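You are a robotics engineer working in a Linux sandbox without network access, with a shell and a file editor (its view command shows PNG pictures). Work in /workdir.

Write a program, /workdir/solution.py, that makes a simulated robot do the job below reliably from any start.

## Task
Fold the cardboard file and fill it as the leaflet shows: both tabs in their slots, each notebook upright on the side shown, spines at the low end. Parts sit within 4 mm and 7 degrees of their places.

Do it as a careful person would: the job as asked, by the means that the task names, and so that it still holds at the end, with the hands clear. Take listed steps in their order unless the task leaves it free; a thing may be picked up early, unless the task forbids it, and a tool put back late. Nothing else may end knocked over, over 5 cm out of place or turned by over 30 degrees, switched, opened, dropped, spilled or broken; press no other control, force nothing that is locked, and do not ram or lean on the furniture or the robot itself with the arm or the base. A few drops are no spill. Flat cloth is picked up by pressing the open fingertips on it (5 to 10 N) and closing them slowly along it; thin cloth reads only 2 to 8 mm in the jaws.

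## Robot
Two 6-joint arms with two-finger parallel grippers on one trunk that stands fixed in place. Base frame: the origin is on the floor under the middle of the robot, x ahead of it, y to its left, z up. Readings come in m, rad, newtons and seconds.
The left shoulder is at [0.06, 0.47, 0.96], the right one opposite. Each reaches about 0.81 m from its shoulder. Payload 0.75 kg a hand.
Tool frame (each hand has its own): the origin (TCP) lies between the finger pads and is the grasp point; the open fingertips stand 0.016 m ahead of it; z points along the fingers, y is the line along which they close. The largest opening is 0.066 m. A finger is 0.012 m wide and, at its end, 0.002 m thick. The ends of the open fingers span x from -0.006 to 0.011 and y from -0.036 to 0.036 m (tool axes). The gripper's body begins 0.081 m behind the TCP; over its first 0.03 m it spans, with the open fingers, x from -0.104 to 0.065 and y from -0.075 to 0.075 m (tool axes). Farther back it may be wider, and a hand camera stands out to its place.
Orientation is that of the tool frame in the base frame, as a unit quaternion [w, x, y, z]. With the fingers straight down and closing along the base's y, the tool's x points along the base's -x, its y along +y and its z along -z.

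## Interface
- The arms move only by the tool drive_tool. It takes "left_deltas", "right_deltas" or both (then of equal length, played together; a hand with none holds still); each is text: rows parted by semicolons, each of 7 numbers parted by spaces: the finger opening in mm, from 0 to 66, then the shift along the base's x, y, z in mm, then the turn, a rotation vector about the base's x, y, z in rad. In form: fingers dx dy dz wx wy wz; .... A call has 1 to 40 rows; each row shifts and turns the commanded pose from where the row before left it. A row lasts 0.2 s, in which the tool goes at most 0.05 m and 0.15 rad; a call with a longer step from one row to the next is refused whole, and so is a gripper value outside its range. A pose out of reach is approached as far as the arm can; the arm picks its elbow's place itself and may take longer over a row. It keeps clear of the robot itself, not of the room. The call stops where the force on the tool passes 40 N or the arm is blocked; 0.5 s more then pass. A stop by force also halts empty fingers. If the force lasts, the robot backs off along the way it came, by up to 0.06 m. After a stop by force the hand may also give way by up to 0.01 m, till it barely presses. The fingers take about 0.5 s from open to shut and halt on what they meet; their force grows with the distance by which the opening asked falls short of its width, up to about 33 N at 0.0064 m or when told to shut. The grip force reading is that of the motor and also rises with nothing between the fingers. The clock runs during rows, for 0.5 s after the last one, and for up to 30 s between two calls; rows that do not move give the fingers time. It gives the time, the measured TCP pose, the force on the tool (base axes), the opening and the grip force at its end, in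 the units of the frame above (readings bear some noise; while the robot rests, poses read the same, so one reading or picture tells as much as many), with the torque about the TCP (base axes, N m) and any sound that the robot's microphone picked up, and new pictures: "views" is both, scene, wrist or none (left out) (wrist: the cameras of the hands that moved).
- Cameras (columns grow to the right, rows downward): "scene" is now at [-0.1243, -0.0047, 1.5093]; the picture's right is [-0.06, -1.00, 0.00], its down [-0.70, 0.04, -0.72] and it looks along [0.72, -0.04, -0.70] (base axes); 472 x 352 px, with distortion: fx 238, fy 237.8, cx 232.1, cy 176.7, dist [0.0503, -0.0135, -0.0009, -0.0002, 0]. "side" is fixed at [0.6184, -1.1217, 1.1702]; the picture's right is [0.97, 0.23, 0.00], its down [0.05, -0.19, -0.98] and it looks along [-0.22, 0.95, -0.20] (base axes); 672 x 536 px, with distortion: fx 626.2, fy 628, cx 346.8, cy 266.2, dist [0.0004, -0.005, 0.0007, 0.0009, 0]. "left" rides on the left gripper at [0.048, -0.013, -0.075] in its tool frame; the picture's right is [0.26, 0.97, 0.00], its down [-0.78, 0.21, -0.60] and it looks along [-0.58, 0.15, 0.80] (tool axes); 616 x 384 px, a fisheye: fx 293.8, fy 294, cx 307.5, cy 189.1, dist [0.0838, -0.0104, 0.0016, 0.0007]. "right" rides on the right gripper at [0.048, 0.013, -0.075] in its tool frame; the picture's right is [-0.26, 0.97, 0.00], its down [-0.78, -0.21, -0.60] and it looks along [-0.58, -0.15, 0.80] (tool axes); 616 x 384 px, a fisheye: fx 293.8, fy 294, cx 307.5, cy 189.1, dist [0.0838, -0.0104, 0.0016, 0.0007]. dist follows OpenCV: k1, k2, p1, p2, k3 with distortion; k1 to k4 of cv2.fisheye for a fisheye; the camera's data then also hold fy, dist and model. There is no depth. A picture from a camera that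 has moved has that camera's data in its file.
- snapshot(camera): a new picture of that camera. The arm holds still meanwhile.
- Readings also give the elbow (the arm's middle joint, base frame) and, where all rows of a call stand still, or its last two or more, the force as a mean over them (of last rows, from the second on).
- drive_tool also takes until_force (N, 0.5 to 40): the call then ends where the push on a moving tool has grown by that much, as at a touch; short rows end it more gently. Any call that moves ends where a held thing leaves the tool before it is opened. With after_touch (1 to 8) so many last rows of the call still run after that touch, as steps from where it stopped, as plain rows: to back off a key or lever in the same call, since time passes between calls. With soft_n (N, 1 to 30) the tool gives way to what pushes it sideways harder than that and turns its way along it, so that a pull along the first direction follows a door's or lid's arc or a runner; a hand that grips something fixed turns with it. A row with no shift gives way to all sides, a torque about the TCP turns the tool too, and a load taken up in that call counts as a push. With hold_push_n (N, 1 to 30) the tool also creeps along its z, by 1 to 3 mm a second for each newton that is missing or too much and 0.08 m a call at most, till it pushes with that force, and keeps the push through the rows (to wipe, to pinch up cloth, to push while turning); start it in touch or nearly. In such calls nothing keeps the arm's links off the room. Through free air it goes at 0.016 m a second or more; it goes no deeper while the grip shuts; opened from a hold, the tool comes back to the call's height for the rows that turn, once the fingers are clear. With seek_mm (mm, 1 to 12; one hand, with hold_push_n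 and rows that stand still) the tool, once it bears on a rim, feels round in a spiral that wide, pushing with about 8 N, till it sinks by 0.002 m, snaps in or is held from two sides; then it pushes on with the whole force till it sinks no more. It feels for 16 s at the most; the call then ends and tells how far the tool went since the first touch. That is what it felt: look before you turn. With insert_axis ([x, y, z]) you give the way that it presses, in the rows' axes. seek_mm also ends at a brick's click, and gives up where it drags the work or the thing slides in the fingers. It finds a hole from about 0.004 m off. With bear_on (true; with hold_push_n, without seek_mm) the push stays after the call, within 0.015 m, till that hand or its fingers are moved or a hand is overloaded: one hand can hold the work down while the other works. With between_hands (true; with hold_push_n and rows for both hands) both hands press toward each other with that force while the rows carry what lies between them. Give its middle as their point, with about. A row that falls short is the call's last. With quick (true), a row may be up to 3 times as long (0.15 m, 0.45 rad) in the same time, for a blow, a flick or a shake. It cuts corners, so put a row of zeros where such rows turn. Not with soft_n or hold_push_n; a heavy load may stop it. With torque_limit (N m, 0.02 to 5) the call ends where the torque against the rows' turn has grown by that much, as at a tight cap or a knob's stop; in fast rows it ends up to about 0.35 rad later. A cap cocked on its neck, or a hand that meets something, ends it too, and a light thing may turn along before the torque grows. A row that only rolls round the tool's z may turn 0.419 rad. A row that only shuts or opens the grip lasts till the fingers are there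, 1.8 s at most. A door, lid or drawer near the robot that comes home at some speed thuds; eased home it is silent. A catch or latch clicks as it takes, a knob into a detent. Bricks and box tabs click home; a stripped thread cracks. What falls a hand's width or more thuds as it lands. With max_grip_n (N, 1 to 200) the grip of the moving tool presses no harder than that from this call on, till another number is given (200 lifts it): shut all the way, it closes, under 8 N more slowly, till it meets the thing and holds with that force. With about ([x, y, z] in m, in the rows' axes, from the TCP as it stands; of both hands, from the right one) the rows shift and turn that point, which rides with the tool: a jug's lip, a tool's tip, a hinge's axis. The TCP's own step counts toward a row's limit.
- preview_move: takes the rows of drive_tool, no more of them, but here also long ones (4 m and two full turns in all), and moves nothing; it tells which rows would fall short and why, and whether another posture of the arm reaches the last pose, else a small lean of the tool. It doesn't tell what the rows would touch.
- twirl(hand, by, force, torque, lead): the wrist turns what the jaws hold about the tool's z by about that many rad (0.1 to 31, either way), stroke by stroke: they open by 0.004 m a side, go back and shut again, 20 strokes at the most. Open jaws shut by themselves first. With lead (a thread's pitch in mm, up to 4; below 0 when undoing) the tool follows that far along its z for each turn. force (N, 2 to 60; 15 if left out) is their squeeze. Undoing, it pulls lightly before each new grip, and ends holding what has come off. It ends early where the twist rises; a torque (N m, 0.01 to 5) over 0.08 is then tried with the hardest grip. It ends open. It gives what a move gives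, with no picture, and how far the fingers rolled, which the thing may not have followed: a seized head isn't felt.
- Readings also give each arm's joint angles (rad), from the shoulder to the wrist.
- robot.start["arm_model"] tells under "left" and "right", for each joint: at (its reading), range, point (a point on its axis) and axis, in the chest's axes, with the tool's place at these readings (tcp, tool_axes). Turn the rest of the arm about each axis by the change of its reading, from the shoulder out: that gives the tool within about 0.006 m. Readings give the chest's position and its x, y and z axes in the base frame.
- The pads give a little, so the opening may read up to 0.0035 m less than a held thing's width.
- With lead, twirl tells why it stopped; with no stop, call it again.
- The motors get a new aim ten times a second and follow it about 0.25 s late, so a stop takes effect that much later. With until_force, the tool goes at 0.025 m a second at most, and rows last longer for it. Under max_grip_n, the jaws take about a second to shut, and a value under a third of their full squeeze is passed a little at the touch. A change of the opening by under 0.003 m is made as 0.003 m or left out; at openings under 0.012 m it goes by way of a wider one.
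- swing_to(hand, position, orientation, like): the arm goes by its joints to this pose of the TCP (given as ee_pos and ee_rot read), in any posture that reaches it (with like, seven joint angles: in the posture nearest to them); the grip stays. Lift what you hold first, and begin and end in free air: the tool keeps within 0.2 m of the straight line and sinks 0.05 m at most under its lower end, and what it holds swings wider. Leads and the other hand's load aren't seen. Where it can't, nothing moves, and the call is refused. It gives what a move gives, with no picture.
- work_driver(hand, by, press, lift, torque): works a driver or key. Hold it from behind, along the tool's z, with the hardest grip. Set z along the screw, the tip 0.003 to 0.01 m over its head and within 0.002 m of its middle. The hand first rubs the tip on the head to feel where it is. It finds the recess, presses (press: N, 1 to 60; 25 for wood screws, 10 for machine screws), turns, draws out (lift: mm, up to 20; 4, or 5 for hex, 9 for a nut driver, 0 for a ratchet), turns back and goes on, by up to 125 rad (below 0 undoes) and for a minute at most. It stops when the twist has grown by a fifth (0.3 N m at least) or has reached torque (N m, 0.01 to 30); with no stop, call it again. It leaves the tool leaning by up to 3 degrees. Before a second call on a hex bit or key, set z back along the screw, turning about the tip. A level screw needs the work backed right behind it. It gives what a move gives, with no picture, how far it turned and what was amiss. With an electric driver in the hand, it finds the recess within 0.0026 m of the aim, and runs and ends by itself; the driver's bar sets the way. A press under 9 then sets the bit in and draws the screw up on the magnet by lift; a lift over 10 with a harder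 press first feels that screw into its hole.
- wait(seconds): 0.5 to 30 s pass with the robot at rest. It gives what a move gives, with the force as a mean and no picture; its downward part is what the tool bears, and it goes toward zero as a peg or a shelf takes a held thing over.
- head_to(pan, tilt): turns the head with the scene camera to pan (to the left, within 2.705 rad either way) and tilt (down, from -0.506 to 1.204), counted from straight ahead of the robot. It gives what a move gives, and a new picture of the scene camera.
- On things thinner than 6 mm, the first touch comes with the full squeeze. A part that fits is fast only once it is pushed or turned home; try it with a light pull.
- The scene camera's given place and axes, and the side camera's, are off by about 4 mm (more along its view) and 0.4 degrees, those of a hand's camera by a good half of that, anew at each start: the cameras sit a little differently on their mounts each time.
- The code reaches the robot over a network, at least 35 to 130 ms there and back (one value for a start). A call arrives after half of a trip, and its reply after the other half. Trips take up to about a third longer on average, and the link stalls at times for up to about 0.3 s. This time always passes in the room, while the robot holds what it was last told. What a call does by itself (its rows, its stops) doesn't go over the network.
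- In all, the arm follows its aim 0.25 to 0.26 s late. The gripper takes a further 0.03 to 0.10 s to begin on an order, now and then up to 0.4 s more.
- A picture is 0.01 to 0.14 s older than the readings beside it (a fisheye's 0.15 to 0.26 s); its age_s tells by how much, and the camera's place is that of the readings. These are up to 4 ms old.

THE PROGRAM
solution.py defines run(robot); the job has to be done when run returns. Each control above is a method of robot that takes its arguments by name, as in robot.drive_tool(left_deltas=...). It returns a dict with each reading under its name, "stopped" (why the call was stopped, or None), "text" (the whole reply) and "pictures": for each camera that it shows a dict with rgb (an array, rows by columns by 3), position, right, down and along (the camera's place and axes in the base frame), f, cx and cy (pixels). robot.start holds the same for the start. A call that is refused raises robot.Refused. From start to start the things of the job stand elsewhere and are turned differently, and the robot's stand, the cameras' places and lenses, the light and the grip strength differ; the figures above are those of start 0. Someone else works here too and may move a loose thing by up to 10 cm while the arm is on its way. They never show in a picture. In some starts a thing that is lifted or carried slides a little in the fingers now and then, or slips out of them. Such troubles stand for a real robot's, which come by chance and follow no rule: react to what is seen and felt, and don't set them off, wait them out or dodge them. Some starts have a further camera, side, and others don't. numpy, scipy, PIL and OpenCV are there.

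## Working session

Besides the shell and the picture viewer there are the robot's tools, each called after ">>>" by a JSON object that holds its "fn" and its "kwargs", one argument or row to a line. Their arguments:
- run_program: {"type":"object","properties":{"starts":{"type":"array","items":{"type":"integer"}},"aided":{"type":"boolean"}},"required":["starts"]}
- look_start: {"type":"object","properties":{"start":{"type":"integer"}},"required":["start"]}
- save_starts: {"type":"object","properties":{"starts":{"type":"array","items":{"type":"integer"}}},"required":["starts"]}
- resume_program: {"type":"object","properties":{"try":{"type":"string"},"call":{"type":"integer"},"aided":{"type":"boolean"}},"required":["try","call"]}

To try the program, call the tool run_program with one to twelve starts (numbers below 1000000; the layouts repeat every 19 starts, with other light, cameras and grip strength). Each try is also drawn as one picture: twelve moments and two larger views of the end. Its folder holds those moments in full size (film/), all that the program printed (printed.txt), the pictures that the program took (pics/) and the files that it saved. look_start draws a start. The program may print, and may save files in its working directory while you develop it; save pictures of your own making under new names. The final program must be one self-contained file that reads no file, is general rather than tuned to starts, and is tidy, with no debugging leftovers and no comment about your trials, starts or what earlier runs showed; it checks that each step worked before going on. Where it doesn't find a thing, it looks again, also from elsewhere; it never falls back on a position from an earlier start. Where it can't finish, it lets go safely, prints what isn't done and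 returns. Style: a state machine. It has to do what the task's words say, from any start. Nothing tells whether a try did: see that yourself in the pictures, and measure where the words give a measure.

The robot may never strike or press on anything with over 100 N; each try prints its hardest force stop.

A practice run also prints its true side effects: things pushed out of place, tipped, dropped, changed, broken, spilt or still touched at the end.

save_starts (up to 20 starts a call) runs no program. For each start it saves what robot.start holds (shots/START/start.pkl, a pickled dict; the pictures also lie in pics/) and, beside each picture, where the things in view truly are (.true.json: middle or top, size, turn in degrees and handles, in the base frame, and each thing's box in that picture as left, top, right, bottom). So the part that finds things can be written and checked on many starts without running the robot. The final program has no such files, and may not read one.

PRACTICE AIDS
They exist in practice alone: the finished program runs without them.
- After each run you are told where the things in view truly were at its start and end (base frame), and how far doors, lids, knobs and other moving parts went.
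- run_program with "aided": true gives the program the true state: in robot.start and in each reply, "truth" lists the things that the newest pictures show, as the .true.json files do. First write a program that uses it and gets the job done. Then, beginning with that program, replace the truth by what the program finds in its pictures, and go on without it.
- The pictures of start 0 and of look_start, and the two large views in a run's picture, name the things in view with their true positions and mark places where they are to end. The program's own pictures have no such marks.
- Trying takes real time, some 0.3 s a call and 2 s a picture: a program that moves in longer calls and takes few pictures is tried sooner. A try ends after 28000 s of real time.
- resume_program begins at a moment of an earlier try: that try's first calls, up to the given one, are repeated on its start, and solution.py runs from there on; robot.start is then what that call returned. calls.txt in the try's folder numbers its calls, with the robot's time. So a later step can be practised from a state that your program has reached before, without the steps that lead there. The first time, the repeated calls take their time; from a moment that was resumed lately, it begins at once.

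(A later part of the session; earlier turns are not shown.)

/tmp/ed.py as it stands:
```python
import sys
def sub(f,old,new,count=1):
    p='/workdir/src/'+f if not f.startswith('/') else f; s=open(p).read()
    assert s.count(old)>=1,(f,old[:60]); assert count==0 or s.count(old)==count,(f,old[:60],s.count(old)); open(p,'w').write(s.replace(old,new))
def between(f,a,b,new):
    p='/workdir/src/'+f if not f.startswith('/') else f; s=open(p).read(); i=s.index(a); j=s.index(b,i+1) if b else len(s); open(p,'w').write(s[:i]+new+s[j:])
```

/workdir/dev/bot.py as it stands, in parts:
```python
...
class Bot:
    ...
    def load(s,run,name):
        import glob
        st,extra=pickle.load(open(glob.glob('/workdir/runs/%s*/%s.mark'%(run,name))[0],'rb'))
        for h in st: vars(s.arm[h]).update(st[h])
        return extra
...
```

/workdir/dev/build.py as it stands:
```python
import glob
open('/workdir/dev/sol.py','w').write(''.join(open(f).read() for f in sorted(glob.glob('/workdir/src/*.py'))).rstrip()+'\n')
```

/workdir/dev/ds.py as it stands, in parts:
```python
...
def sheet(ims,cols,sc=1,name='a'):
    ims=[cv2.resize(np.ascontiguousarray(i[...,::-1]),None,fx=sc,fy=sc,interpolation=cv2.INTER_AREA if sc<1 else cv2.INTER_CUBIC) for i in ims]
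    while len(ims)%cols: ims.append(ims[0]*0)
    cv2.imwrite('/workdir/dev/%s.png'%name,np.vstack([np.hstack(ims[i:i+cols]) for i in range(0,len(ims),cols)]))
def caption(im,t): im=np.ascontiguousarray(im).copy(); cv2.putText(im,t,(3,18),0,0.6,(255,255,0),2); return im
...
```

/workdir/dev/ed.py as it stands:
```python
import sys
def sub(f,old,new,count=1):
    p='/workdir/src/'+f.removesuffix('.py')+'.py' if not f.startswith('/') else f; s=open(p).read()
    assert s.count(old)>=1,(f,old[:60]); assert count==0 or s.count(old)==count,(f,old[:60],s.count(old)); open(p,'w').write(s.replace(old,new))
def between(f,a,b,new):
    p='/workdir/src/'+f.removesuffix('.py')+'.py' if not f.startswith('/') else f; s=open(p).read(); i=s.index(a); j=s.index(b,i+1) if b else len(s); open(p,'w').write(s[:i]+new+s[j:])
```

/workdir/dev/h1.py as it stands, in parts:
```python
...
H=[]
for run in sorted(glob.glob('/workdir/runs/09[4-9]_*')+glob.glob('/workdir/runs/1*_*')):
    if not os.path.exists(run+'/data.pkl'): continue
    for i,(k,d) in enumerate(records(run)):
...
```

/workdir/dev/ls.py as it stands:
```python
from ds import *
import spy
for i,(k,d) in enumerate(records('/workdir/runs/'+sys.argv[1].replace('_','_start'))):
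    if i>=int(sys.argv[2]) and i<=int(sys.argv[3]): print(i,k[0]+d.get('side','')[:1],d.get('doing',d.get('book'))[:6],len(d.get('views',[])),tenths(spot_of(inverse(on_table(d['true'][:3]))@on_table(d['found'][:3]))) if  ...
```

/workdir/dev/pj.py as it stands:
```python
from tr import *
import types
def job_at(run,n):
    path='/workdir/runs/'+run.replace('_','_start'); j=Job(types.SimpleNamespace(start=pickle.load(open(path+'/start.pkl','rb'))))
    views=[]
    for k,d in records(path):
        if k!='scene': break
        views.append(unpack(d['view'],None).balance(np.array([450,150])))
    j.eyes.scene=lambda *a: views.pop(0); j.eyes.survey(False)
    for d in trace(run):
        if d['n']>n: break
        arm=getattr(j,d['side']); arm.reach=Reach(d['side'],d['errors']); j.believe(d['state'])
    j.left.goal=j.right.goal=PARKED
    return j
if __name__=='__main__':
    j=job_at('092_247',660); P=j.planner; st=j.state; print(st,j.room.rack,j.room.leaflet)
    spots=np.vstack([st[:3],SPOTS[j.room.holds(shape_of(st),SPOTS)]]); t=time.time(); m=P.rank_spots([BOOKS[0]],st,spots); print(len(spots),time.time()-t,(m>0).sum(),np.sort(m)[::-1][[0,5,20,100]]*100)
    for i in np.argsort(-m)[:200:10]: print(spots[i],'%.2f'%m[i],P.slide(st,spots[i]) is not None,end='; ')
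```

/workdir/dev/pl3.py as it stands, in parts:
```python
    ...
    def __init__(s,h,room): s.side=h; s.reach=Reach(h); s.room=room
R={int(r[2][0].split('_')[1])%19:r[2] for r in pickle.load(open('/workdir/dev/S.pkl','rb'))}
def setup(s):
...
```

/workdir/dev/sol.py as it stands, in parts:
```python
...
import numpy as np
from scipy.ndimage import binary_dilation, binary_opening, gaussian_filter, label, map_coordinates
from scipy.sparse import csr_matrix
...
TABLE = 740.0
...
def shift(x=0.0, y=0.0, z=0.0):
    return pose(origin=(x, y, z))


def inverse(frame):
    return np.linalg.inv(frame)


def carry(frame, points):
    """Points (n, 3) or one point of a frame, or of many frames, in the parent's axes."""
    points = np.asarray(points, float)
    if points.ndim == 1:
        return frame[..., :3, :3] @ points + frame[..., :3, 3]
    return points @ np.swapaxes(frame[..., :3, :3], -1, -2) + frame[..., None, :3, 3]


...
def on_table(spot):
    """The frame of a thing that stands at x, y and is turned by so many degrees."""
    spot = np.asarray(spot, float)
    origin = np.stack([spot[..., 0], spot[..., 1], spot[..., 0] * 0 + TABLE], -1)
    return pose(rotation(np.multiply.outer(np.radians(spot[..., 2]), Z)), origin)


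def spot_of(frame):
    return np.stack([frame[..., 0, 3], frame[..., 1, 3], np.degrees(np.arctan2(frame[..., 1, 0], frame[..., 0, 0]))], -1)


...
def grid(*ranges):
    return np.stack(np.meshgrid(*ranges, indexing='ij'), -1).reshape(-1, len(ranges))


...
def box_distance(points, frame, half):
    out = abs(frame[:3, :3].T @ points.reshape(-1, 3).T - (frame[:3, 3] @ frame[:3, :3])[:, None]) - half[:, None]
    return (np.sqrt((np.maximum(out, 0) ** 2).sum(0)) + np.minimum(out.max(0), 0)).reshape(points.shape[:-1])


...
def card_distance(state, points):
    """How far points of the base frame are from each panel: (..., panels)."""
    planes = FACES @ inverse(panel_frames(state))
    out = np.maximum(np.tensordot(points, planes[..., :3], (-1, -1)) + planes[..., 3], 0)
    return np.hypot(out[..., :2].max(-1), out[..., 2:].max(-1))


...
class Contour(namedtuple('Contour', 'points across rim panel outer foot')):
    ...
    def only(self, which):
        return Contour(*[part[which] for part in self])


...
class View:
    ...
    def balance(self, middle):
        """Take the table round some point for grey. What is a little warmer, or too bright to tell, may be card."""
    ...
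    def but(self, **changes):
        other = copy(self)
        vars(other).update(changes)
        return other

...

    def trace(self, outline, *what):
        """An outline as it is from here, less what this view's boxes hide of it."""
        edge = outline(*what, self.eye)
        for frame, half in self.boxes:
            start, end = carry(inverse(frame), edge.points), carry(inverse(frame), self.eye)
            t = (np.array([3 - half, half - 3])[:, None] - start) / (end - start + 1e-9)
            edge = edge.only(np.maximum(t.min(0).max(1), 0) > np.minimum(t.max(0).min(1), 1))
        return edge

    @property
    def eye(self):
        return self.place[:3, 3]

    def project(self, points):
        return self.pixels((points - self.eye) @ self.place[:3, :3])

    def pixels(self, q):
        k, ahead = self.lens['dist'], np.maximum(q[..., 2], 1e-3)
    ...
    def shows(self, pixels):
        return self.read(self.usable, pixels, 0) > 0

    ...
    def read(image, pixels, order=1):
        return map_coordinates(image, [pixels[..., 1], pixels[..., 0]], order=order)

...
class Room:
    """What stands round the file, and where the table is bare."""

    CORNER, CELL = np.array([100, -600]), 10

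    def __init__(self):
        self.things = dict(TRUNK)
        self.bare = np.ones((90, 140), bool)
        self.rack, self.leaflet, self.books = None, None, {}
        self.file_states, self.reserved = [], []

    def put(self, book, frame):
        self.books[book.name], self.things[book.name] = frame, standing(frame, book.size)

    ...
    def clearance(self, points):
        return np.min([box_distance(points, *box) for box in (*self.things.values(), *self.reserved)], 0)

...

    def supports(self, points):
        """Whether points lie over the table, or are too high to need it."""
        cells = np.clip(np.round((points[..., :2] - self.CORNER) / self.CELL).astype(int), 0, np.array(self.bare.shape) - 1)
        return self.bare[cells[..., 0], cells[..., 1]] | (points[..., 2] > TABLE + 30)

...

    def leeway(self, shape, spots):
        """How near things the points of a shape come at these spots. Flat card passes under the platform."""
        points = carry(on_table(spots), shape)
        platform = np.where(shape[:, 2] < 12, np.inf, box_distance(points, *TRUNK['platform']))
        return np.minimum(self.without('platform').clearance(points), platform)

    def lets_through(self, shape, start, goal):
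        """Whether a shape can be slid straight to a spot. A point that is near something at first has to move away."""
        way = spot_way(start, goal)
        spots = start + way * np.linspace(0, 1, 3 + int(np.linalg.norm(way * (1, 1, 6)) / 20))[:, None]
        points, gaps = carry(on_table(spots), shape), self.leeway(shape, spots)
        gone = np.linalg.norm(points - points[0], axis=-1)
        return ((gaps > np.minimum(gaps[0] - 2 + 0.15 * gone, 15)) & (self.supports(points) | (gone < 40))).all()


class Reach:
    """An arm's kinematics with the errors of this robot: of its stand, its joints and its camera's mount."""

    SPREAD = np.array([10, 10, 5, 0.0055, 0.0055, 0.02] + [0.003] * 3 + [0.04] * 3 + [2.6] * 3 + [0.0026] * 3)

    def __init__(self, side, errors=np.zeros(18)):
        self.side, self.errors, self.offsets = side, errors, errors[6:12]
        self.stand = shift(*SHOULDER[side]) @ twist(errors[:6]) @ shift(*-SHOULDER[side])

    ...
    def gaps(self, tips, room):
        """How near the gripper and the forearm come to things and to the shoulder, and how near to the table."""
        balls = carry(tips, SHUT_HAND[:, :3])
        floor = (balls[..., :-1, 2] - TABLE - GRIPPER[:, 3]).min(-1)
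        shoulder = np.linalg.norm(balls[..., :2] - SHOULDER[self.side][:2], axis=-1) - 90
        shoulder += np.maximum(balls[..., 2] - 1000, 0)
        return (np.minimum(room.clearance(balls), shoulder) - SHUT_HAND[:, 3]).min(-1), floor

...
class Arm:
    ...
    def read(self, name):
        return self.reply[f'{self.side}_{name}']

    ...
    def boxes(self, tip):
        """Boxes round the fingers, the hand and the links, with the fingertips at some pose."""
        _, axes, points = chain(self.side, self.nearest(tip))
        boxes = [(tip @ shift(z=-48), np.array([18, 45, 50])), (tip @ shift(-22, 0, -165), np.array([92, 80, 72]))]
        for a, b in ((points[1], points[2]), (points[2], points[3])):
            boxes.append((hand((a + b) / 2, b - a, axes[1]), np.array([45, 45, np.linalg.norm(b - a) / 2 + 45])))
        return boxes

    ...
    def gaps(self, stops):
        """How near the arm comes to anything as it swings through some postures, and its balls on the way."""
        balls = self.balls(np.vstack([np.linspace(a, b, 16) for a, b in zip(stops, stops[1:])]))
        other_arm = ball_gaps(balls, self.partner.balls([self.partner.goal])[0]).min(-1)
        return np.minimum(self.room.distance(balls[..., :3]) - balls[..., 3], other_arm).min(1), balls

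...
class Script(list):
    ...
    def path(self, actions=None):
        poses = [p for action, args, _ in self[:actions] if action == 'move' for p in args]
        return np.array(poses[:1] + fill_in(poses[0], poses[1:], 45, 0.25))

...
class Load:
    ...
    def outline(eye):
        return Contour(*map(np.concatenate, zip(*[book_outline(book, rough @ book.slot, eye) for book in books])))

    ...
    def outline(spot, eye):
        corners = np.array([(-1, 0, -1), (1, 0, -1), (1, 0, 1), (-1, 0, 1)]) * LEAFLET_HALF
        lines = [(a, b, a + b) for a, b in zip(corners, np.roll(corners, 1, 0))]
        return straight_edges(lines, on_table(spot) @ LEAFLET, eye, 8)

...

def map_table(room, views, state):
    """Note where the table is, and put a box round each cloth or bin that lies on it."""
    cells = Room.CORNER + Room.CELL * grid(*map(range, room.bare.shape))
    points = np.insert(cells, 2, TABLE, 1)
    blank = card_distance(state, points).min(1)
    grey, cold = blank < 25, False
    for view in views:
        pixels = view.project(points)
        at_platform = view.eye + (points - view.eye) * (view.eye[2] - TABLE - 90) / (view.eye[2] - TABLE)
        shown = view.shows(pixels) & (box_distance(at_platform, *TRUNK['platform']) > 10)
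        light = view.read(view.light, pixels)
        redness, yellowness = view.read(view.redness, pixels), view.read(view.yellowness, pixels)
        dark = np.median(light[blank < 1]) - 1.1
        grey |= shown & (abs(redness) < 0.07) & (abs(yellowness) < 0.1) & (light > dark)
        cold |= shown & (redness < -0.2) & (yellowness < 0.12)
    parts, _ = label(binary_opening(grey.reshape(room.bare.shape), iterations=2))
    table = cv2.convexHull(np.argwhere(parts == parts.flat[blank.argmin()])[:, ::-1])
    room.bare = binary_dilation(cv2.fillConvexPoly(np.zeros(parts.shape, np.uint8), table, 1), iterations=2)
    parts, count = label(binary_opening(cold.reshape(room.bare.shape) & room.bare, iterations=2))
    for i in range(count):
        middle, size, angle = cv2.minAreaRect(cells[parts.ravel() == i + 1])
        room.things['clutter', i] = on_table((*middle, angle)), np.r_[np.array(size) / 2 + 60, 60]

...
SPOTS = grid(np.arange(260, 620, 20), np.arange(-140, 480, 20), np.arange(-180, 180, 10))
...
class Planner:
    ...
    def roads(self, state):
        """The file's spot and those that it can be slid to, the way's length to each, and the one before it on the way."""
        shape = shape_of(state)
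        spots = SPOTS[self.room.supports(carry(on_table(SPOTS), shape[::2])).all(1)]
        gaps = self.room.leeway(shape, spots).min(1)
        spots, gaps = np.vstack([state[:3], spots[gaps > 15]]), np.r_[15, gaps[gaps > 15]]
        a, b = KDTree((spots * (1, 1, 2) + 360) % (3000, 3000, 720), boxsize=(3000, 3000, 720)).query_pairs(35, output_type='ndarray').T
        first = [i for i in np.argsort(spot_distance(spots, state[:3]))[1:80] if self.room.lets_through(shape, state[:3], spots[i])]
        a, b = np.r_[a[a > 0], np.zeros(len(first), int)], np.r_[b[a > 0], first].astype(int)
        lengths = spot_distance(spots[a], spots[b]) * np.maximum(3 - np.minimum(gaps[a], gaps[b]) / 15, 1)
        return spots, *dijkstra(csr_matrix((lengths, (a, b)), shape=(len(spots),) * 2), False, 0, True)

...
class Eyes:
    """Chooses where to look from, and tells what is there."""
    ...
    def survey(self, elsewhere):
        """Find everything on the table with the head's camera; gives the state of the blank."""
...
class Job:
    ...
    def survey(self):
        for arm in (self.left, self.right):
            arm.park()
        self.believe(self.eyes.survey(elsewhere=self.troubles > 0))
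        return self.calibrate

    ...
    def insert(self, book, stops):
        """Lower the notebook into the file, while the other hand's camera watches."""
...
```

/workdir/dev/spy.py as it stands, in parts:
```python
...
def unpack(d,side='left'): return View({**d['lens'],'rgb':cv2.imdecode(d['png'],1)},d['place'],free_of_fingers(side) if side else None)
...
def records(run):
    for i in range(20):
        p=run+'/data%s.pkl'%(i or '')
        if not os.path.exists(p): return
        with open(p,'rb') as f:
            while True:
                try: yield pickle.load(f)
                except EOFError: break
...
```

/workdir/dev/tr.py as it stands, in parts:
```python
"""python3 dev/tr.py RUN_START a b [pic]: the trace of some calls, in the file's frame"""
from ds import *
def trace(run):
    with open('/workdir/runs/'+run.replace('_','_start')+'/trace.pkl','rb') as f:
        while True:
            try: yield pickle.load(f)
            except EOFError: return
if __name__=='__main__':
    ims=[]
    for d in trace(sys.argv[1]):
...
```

View /workdir/dev/a.png

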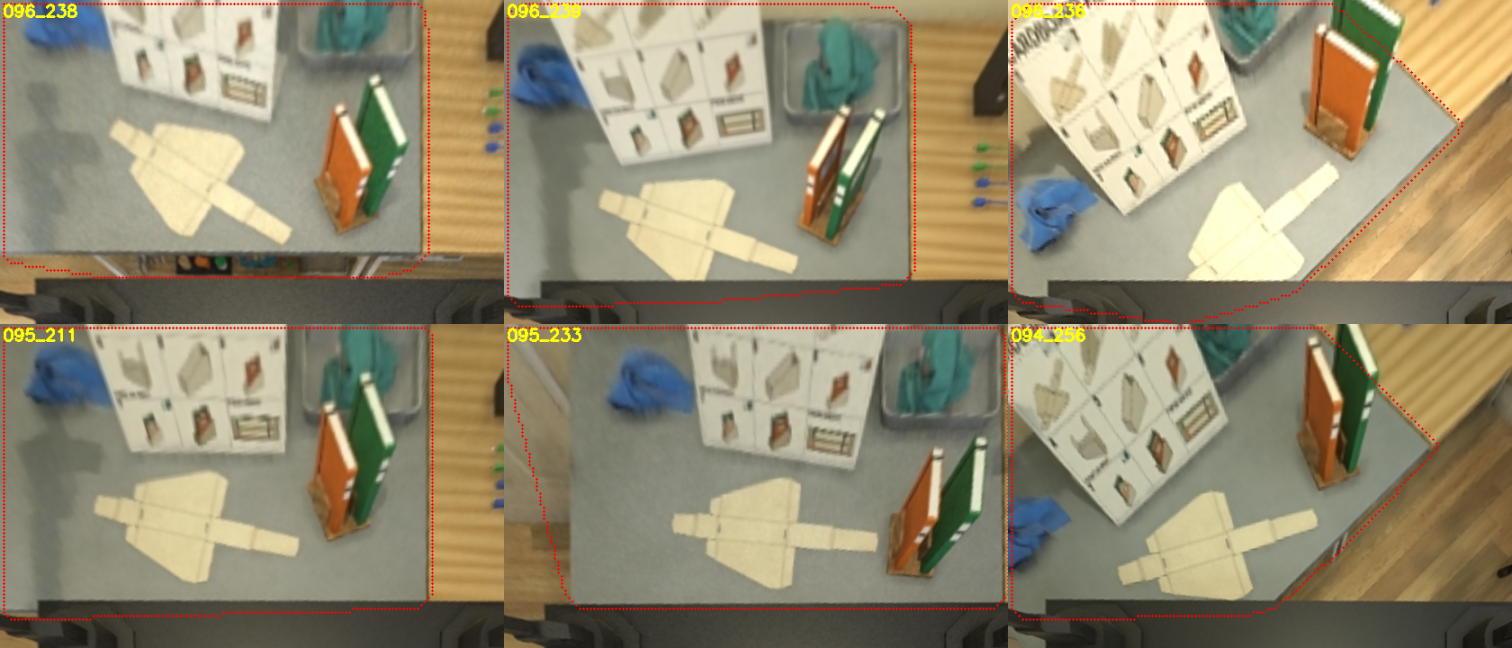

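```bash
cd /workdir; grep -n "S.pkl" dev/*.py | cut -c1-220; grep -n "bare\|CORNER\|CELL\|binary_dilation" src/*.py | cut -c1-150; cat > dev/edit.py <<'E'
from ed import *
between('40_view','    def trace','    @property','''    def sees(self, points):
        """Whether points are hidden by none of this view's boxes."""
        seen = np.ones(len(points), bool)
        for frame, half in self.boxes:
            start, end = carry(inverse(frame), points), carry(inverse(frame), self.eye)
            t = (np.array([3 - half, half - 3])[:, None] - start) / (end - start + 1e-9)
            seen &= np.maximum(t.min(0).max(1), 0) > np.minimum(t.max(0).min(1), 1)
        return seen

    def trace(self, outline, *what):
        """An outline as it is from here, less what is hidden of it."""
        edge = outline(*what, self.eye)
        return edge.only(self.sees(edge.points))

''')
between('68_survey','def map_table',None,'''def best_rectangle(points, worth, frame):
    """The most worth that a rectangle can take in which ends at a frame's x axis; and a box over it and far beyond."""
    x, y = carry(inverse(frame), points)[:, :2].T
    widths, depths = np.arange(-900, 901, 10), np.arange(0, 701, 10)
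    sums = np.pad(np.histogram2d(-y, x, (depths, widths), weights=worth)[0], (1, 0)).cumsum(0).cumsum(1)
    gains = np.triu(sums[:, None] - sums[:, :, None])
    near, a, b = np.unravel_index(gains.argmax(), gains.shape)
    middle = shift((widths[a] + widths[b]) / 2, (400 - depths[near]) / 2)
    return gains.max(), (frame @ middle, np.array([widths[b] - widths[a], 400 + depths[near], 2000]) / 2)


def map_table(room, views, state):
    """Note where the grey table is, and put a box round each cloth or bin that lies on it."""
    xs, ys = np.arange(100, 1000, 5), np.arange(-600, 800, 5)
    points = np.insert(grid(xs, ys), 2, TABLE, 1)
    blank = card_distance(state, points).min(1)
    grey, seen, cold = blank < 10, False, False
    for view in views:
        pixels = view.project(points)
        shown = view.shows(pixels) & view.but(boxes=room.things.values()).sees(points)
        light, redness, yellowness = (view.read(image, pixels) for image in (view.light, view.redness, view.yellowness))
        dark = np.median(light[blank < 1]) - 1.1
        grey |= shown & (abs(redness) < 0.07) & (abs(yellowness) < 0.1) & (light > dark)
        cold |= shown & (redness < -0.2) & (yellowness < 0.12)
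        seen |= shown
    worth = np.where(grey, 1, np.where(seen, -1, -0.05))
    fits = [best_rectangle(points, worth, on_table(room.leaflet + (0, 0, turn))) for turn in range(-20, 21)]
    room.table = max(fits, key=lambda fit: fit[0])[1]
    cold &= box_distance(points, *room.table) < 20
    parts, count = label(binary_opening(cold.reshape(len(xs), len(ys)), iterations=4))
    for i in range(count):
        middle, size, angle = cv2.minAreaRect(np.float32(points[parts.ravel() == i + 1, :2]))
        room.things['clutter', i] = on_table((*middle, angle)), np.r_[np.array(size) / 2 + 60, 60]
''')
sub('10_base','binary_dilation, ','')
sub('50_room','''    CORNER, CELL = np.array([100, -600]), 10

''','')
sub('50_room','''        self.bare = np.ones((90, 140), bool)
        self.rack, self.leaflet, self.books = None, None, {}''','''        self.table, self.rack, self.leaflet, self.books = None, None, None, {}''')
sub('50_room','and where the table is bare.','and where the table ends.')
between('50_room','    def supports','    def leeway','''    def supports(self, shape, spots):
        """Whether a shape lies safely on the table at these spots: its middle well inside, its rim hardly over the edge."""
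        beyond = box_distance(carry(on_table(spots), np.vstack([np.zeros(3), shape[shape[:, 2] < 30]])), *self.table)
        return np.maximum(beyond[:, 0] + 55, beyond.max(1) - 20)

    def holds(self, shape, spots, gap=20):
        """Whether a shape fits at these spots: safely on the table, and clear of everything."""
        return (self.overhang(shape, spots) < 0) & (self.clearance(carry(on_table(spots), shape)).min(1) > gap)

''')
sub('50_room','def supports(self, shape, spots):\n        """Whether a shape lies safely on the table at these spots: its middle well inside, its rim hardly over the edge."""','def overhang(self, shape, spots):\n        """By how much a shape is too far out at these spots: its middle must be well on the table, its rim nearly so."""')
between('50_room','        points, gaps = carry(on_table(spots), shape), self.leeway','class Reach','''        points, gaps, overhang = carry(on_table(spots), shape), self.leeway(shape, spots), self.overhang(shape, spots)
        needed = np.minimum(gaps[0] - 2 + 0.15 * np.linalg.norm(points - points[0], axis=-1), 15)
        return (gaps > needed).all() and overhang.max() < max(overhang[0], 0) + 10


''')
sub('70_plan',"SPOTS[self.room.supports(carry(on_table(SPOTS), shape[::2])).all(1)]","SPOTS[self.room.overhang(shape, SPOTS) < 0]")
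E
python3 dev/edit.py && python3 dev/build.py; cat > dev/tb.py <<'E'
"""table maps for all recorded surveys; rebuilds S.pkl"""
from pj import *
from multiprocessing import Pool
def rect(v,sc=4):
    P=np.insert(grid(np.arange(1000,100,-sc),np.arange(800,-600,-sc)),2,TABLE,1); q=v.project(P).reshape(int(900/sc),-1,2).astype(np.float32)
    return cv2.remap(v.rgb,q[...,0],q[...,1],cv2.INTER_LINEAR)
def one(run):
    V=[]
    for k,d in records(run):
        if k!='scene': break
        V.append(unpack(d['view'],None).balance(np.array([450,150])))
    if len(V)<3: return None
    room=Room(); e=Eyes(None,room); W=V[:3]; e.scene=lambda *a: W.pop(0)
    try: st=e.survey(False)
    except Trouble as t: print(run,t); return None
    im=rect(V[2]); f=lambda P:np.int32(np.c_[800-P[:,1],1000-P[:,0]]/4)
    for n,(F,h) in [('t',room.table),*room.things.items()]:
        if n=='t' or n[0]=='clutter': cv2.polylines(im,[f(carry(F,np.array([(-1,-1,0),(1,-1,0),(1,1,0),(-1,1,0)])*h))],True,(255,0,0) if n=='t' else (0,0,255),1)
    tag=os.path.basename(run).replace('start',''); return tag,st,room,caption(im,'%s L%d'%(tag,int(tag[4:])%19))
if __name__=='__main__':
    runs={}
    for r in sorted(glob.glob('/workdir/runs/0[6-9]*_*')+glob.glob('/workdir/runs/1*_*')):
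        if os.path.exists(r+'/data.pkl') and next(records(r))[0]=='scene': runs[int(r.split('start')[1])]=r
    R=[r for r in Pool(2).map(one,list(runs.values()),1) if r]; R.sort(key=lambda r:(int(r[0][4:])%19,r[0]))
    pickle.dump([(0,0,r[:3]) for r in R],open('/workdir/dev/S.pkl','wb')); print(len(R),len(runs)); pickle.dump([r[3] for r in R],open('/tmp/T.pkl','wb'))
    sheet(list({int(r[0][4:])%19:r[3] for r in R}.values()),4,1)
E
cp dev/S.pkl dev/S_old.pkl; time python3 dev/tb.py
```

```text
dev/pl3.py:5:R={int(r[2][0].split('_')[1])%19:r[2] for r in pickle.load(open('/workdir/dev/S.pkl','rb'))}
dev/ts.py:32:    R=Pool(2).map(one,S,1); pickle.dump(R,open('/tmp/S.pkl','wb'))
src/10_base.py:13:from scipy.ndimage import binary_dilation, binary_opening, gaussian_filter, label, map_coordinates
src/50_room.py:28:    """What stands round the file, and where the table is bare."""
src/50_room.py:30:    CORNER, CELL = np.array([100, -600]), 10
src/50_room.py:34:        self.bare = np.ones((90, 140), bool)
src/50_room.py:73:        cells = np.clip(np.round((points[..., :2] - self.CORNER) / self.CELL).astype(int), 0, np.array(self.bare.shape) - 1)
src/50_room.py:74:        return self.bare[cells[..., 0], cells[..., 1]] | (points[..., 2] > TABLE + 30)
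src/65_books.py:147:        """Go back with the notebook to a bare spot that suits it, or else to where it came from."""
src/68_survey.py:119:    cells = Room.CORNER + Room.CELL * grid(*map(range, room.bare.shape))
src/68_survey.py:132:    parts, _ = label(binary_opening(grey.reshape(room.bare.shape), iterations=2))
src/68_survey.py:134:    room.bare = binary_dilation(cv2.fillConvexPoly(np.zeros(parts.shape, np.uint8), table, 1), iterations=2)
src/68_survey.py:135:    parts, count = label(binary_opening(cold.reshape(room.bare.shape) & room.bare, iterations=2))
33 33
real	6m27.409s
user	11m32.829s
sys	0m20.019s
```

View /workdir/dev/a.png

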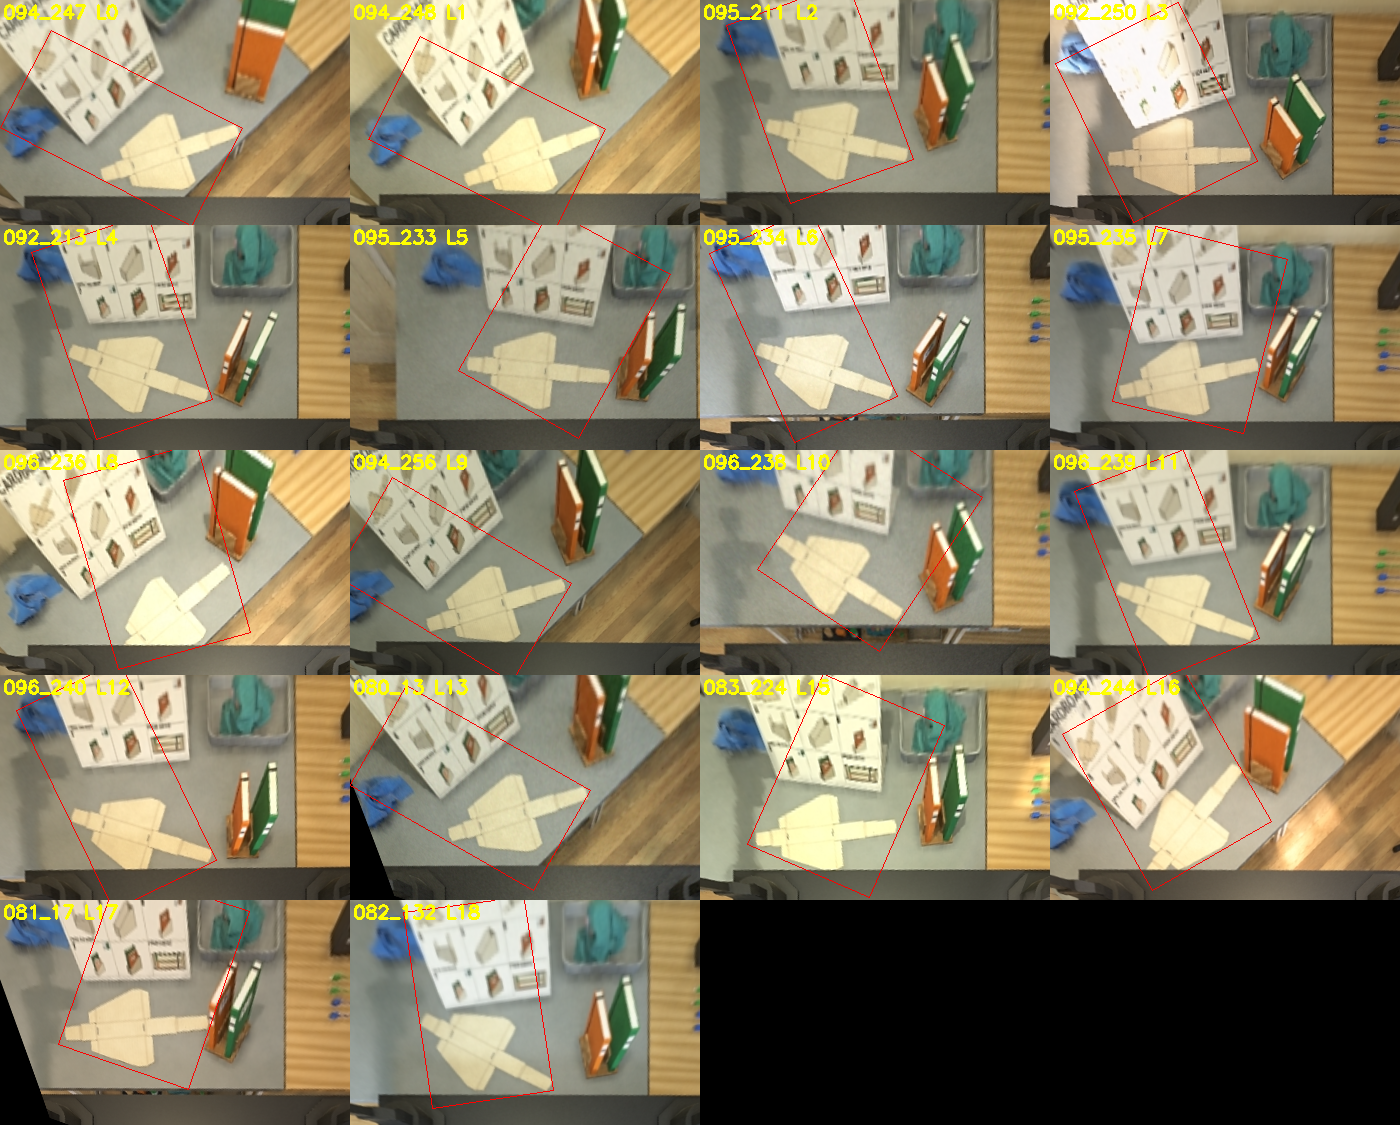

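```bash
cd /workdir; sed -i "s/view.but(boxes=room.things.values()).sees(points)/view.but(boxes=room.without('mast').things.values()).sees(points)/" src/68_survey.py; python3 dev/build.py; python3 - <<'E'
import re
s=open('/workdir/dev/tb.py').read()
s=s.replace("    try: st=e.survey(False)\n","    tag=os.path.basename(run).replace('start','')\n    try:\n        if tag in OLD: st,room=OLD[tag]; room.things={k:v for k,v in room.things.items() if k[0]!='clutter'}; map_table(room,V[:3][::-1],st)\n        else: st=e.survey(False)\n")
s=s.replace("def one(run):","OLD={r[2][0]:r[2][1:] for r in pickle.load(open('/workdir/dev/S.pkl','rb'))}\ndef one(run):")
open('/workdir/dev/tb.py','w').write(s)
E
time python3 dev/tb.py
```

```text
33 33
real	0m33.899s
user	0m38.413s
sys	0m9.785s
```

View /workdir/dev/a.png

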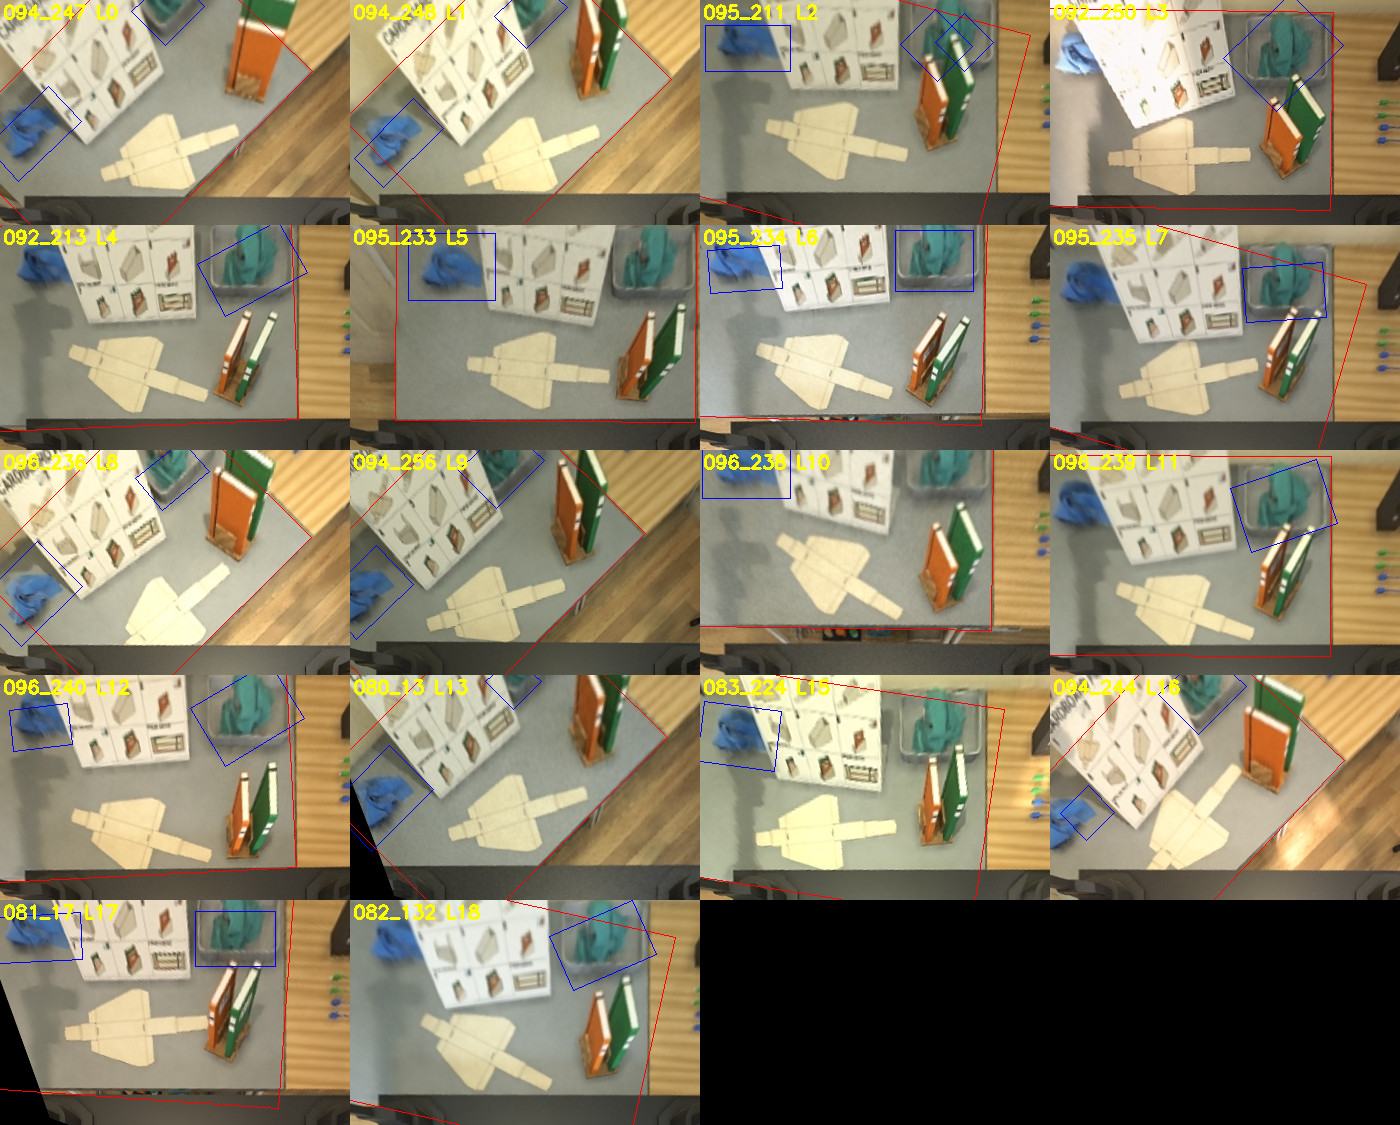

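```bash
cd /workdir; cat > dev/edit.py <<'E'
from ed import *
sub('68_survey',"""can take in which ends at a frame's x axis; and a box over it and far beyond.""","""can take in which is square to a frame and open to its y; and a box over it.""")
sub('68_survey',"np.arange(0, 701, 10)","np.arange(-300, 701, 10)")
sub('68_survey',"""        cold |= shown & (redness""","""        cold |= view.shows(pixels) & (redness""")
sub('68_survey',"""    worth = np.where(grey, 1, np.where(seen, -1, -0.05))
""","""    worth = np.where(grey, 1, np.where(seen, -1, -0.05)) * (carry(inverse(on_table(room.leaflet)), points)[:, 1] < 0)
""")
E
python3 dev/edit.py; python3 dev/build.py; python3 dev/tb.py
```

```text
33 33
```

View /workdir/dev/a.png

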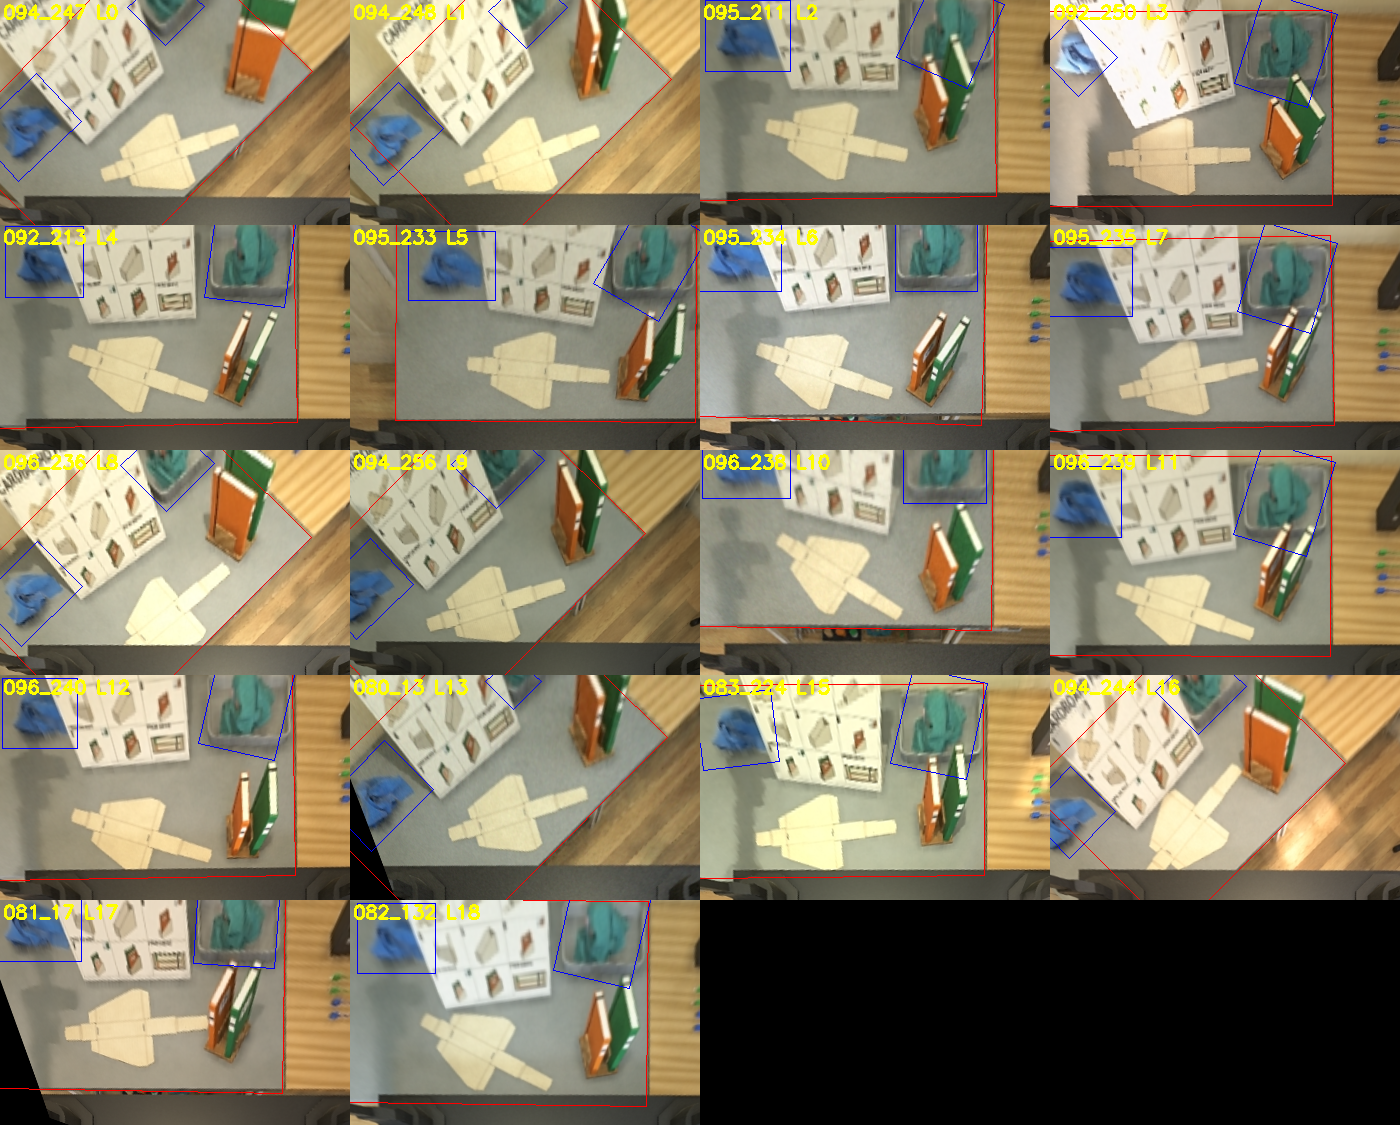

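```bash
cd /workdir; sed -i 's/np.where(seen, -1, -0.05)/np.where(seen, -3, -0.05)/' src/68_survey.py; sed -i 's/to a bare spot that suits it/to a free spot that suits it/' src/65_books.py; python3 dev/build.py; python3 dev/tb.py; python3 - <<'E'
import sys; sys.path.insert(0,'/workdir/dev')
from ds import *
for _,_,(t,st,room) in pickle.load(open('/workdir/dev/S.pkl','rb')):
    F,h=room.table; s=spot_of(F); n=carry(F,(0,-h[1],0)); d=F[:2,1]
    print('L%d %s a%.0f x@y0 %.0f right %.0f |'%(int(t[4:])%19,t[4:],s[2],n[:2]@d/d[0],carry(F,(h[0],0,0))[:2]@F[:2,0]),end=' ')
E
echo; python3 dev/ls.py 096_236 60 80; grep -n "" runs/096_start240/out.txt | sed -n '23,36p' | cut -c1-200
```

```text
33 33
L0 228 a-45 x@y0 269 right 831 | L0 247 a-45 x@y0 267 right 816 | L1 248 a-44 x@y0 201 right 834 | L2 2 a-89 x@y0 211 right 389 | L2 230 a-91 x@y0 211 right 359 | L2 211 a-92 x@y0 207 right 366 | L3 3 a-89 x@y0 194 right 345 | L3 250 a-90 x@y0 218 right 331 | L4 4 a-88 x@y0 206 right 383 | L4 118 a-90 x@y0 224 right 382 | L4 213 a-91 x@y0 216 right 381 | L5 5 a-89 x@y0 205 right 591 | L5 214 a-91 x@y0 213 right 575 | L5 233 a-90 x@y0 214 right 580 | L6 6 a-90 x@y0 240 right 322 | L6 234 a-90 x@y0 238 right 332 | L7 121 a-92 x@y0 203 right 308 | L7 235 a-88 x@y0 206 right 341 | L8 8 a-45 x@y0 208 right 774 | L8 217 a-45 x@y0 204 right 783 | L8 236 a-45 x@y0 204 right 776 | L9 9 a-46 x@y0 262 right 731 | L9 256 a-45 x@y0 279 right 742 | L10 124 a-90 x@y0 296 right 389 | L10 238 a-91 x@y0 284 right 362 | L11 239 a-90 x@y0 176 right 322 | L12 12 a-88 x@y0 209 right 387 | L12 240 a-88 x@y0 206 right 386 | L13 13 a-44 x@y0 274 right 864 | L15 224 a-90 x@y0 195 right 339 | L16 244 a-46 x@y0 277 right 726 | L17 17 a-90 x@y0 245 right 328 | L18 132 a-92 x@y0 203 right 373 | 
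60 br orange 2  | 61 hr orange 0  | 62 bl orange 2  | 63 fl orange 2 -0.4,0.1,-0.0 | 64 bl orange 2  | 65 fl orange 2 0.0,1.0,-0.1 | 66 bl orange 2  | 67 fl orange 2 0.2,0.9,-0.2 | 68 bl orange 2  | 69 fl orange 3 -0.3,1.3,0.0 | 70 fl orange 2 -0.3,1.1,0.1 | 71 bl orange 2  | 72 br green 2  | 73 hr green: 0  | 74 fl green: 2 -0.8,1.1,-0.2 | 75 bl orange 2  | 76 br green 4  | 77 fl (look) 2 -0.3,0.9,-0.0 | 78 bl orange 2  | 79 br green 4  | 80 fl (look) 2 -0.3,0.7,-0.2 | 23: 537 latch low wall:1(0.09)       @357,161,-130 F 51/64/63 S 54/60/62 L 40/45/11 T 35/1/1 v3 STOP the force on the tool passed its limit at 47 N RECOVER(the hand met something on its way to the car
24: 565 curl low wall:1(0.40)        @357,164,-130 F 51/55/63 S 53/56/62 L 47/65/11 T 35/1/1 
25: 582 slide l 520,180,-70          @521,180,-70 F 51/55/63 S 53/56/62 L 47/64/11 T 35/1/1? !fste+10 
26: 626 latch low wall:0(0.44)       @527,178,-70 F 52/86/63 S 53/86/62 L 86/83/96 T 34/1/1 slip slip click slip
27: 643 slide l 400,120,100          @399,117,100 F 52/86/63 S 53/86/62 L 87/82/97 T 33/1/1 
28: 674 curl tall wall:1(0.47)       @400,118,101 F 52/86/63 S 53/86/63 L 87/81/98 T 46/85/2 
29: 730 latch tall wall:0(0.35)      @400,118,101 F 52/86/85 S 52/86/85 L 86/81/99 T 85/88/92 slip slip click
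30: 750 stand first side:2(0.36)     @400,116,100 F 91/89/89 S 52/89/89 L 90/81/98 T 90/88/92 
31: 767 slide l 420,40,70            @417,39,70 F 91/89/89 S 52/89/89 L 90/81/98 T 90/88/92 
32: 791 stand second side:0(0.43)    @421,41,71 F 91/89/89 S 91/89/89 L 90/81/98 T 90/88/92 v4 
33:   orange r2 true tilt 0.0 err -1.3,0.6,0.1 yaw -0.3 seen 0.0,-0.0  
34:   orange held2 true @-0.4,8.2,161.5 yaw 1.0 tilt 1.0 err 0.3,2.2,0.4 yaw -0.6 seen -0.2,0.9  
35:   orange held2 true @-0.3,5.1,147.5 yaw 1.0 tilt 1.0 err -0.2,0.2,-1.9 yaw -0.6 seen 0.4,0.6  (file err -0.0,-0.2,0.2)
36:   orange l2 true @0.7,1.5,-0.5 yaw 1.0 tilt 0.0 err -0.2,1.0,0.1 yaw -0.2 seen 0.0,0.1  (file err -0.1,0.3,0.2)
```

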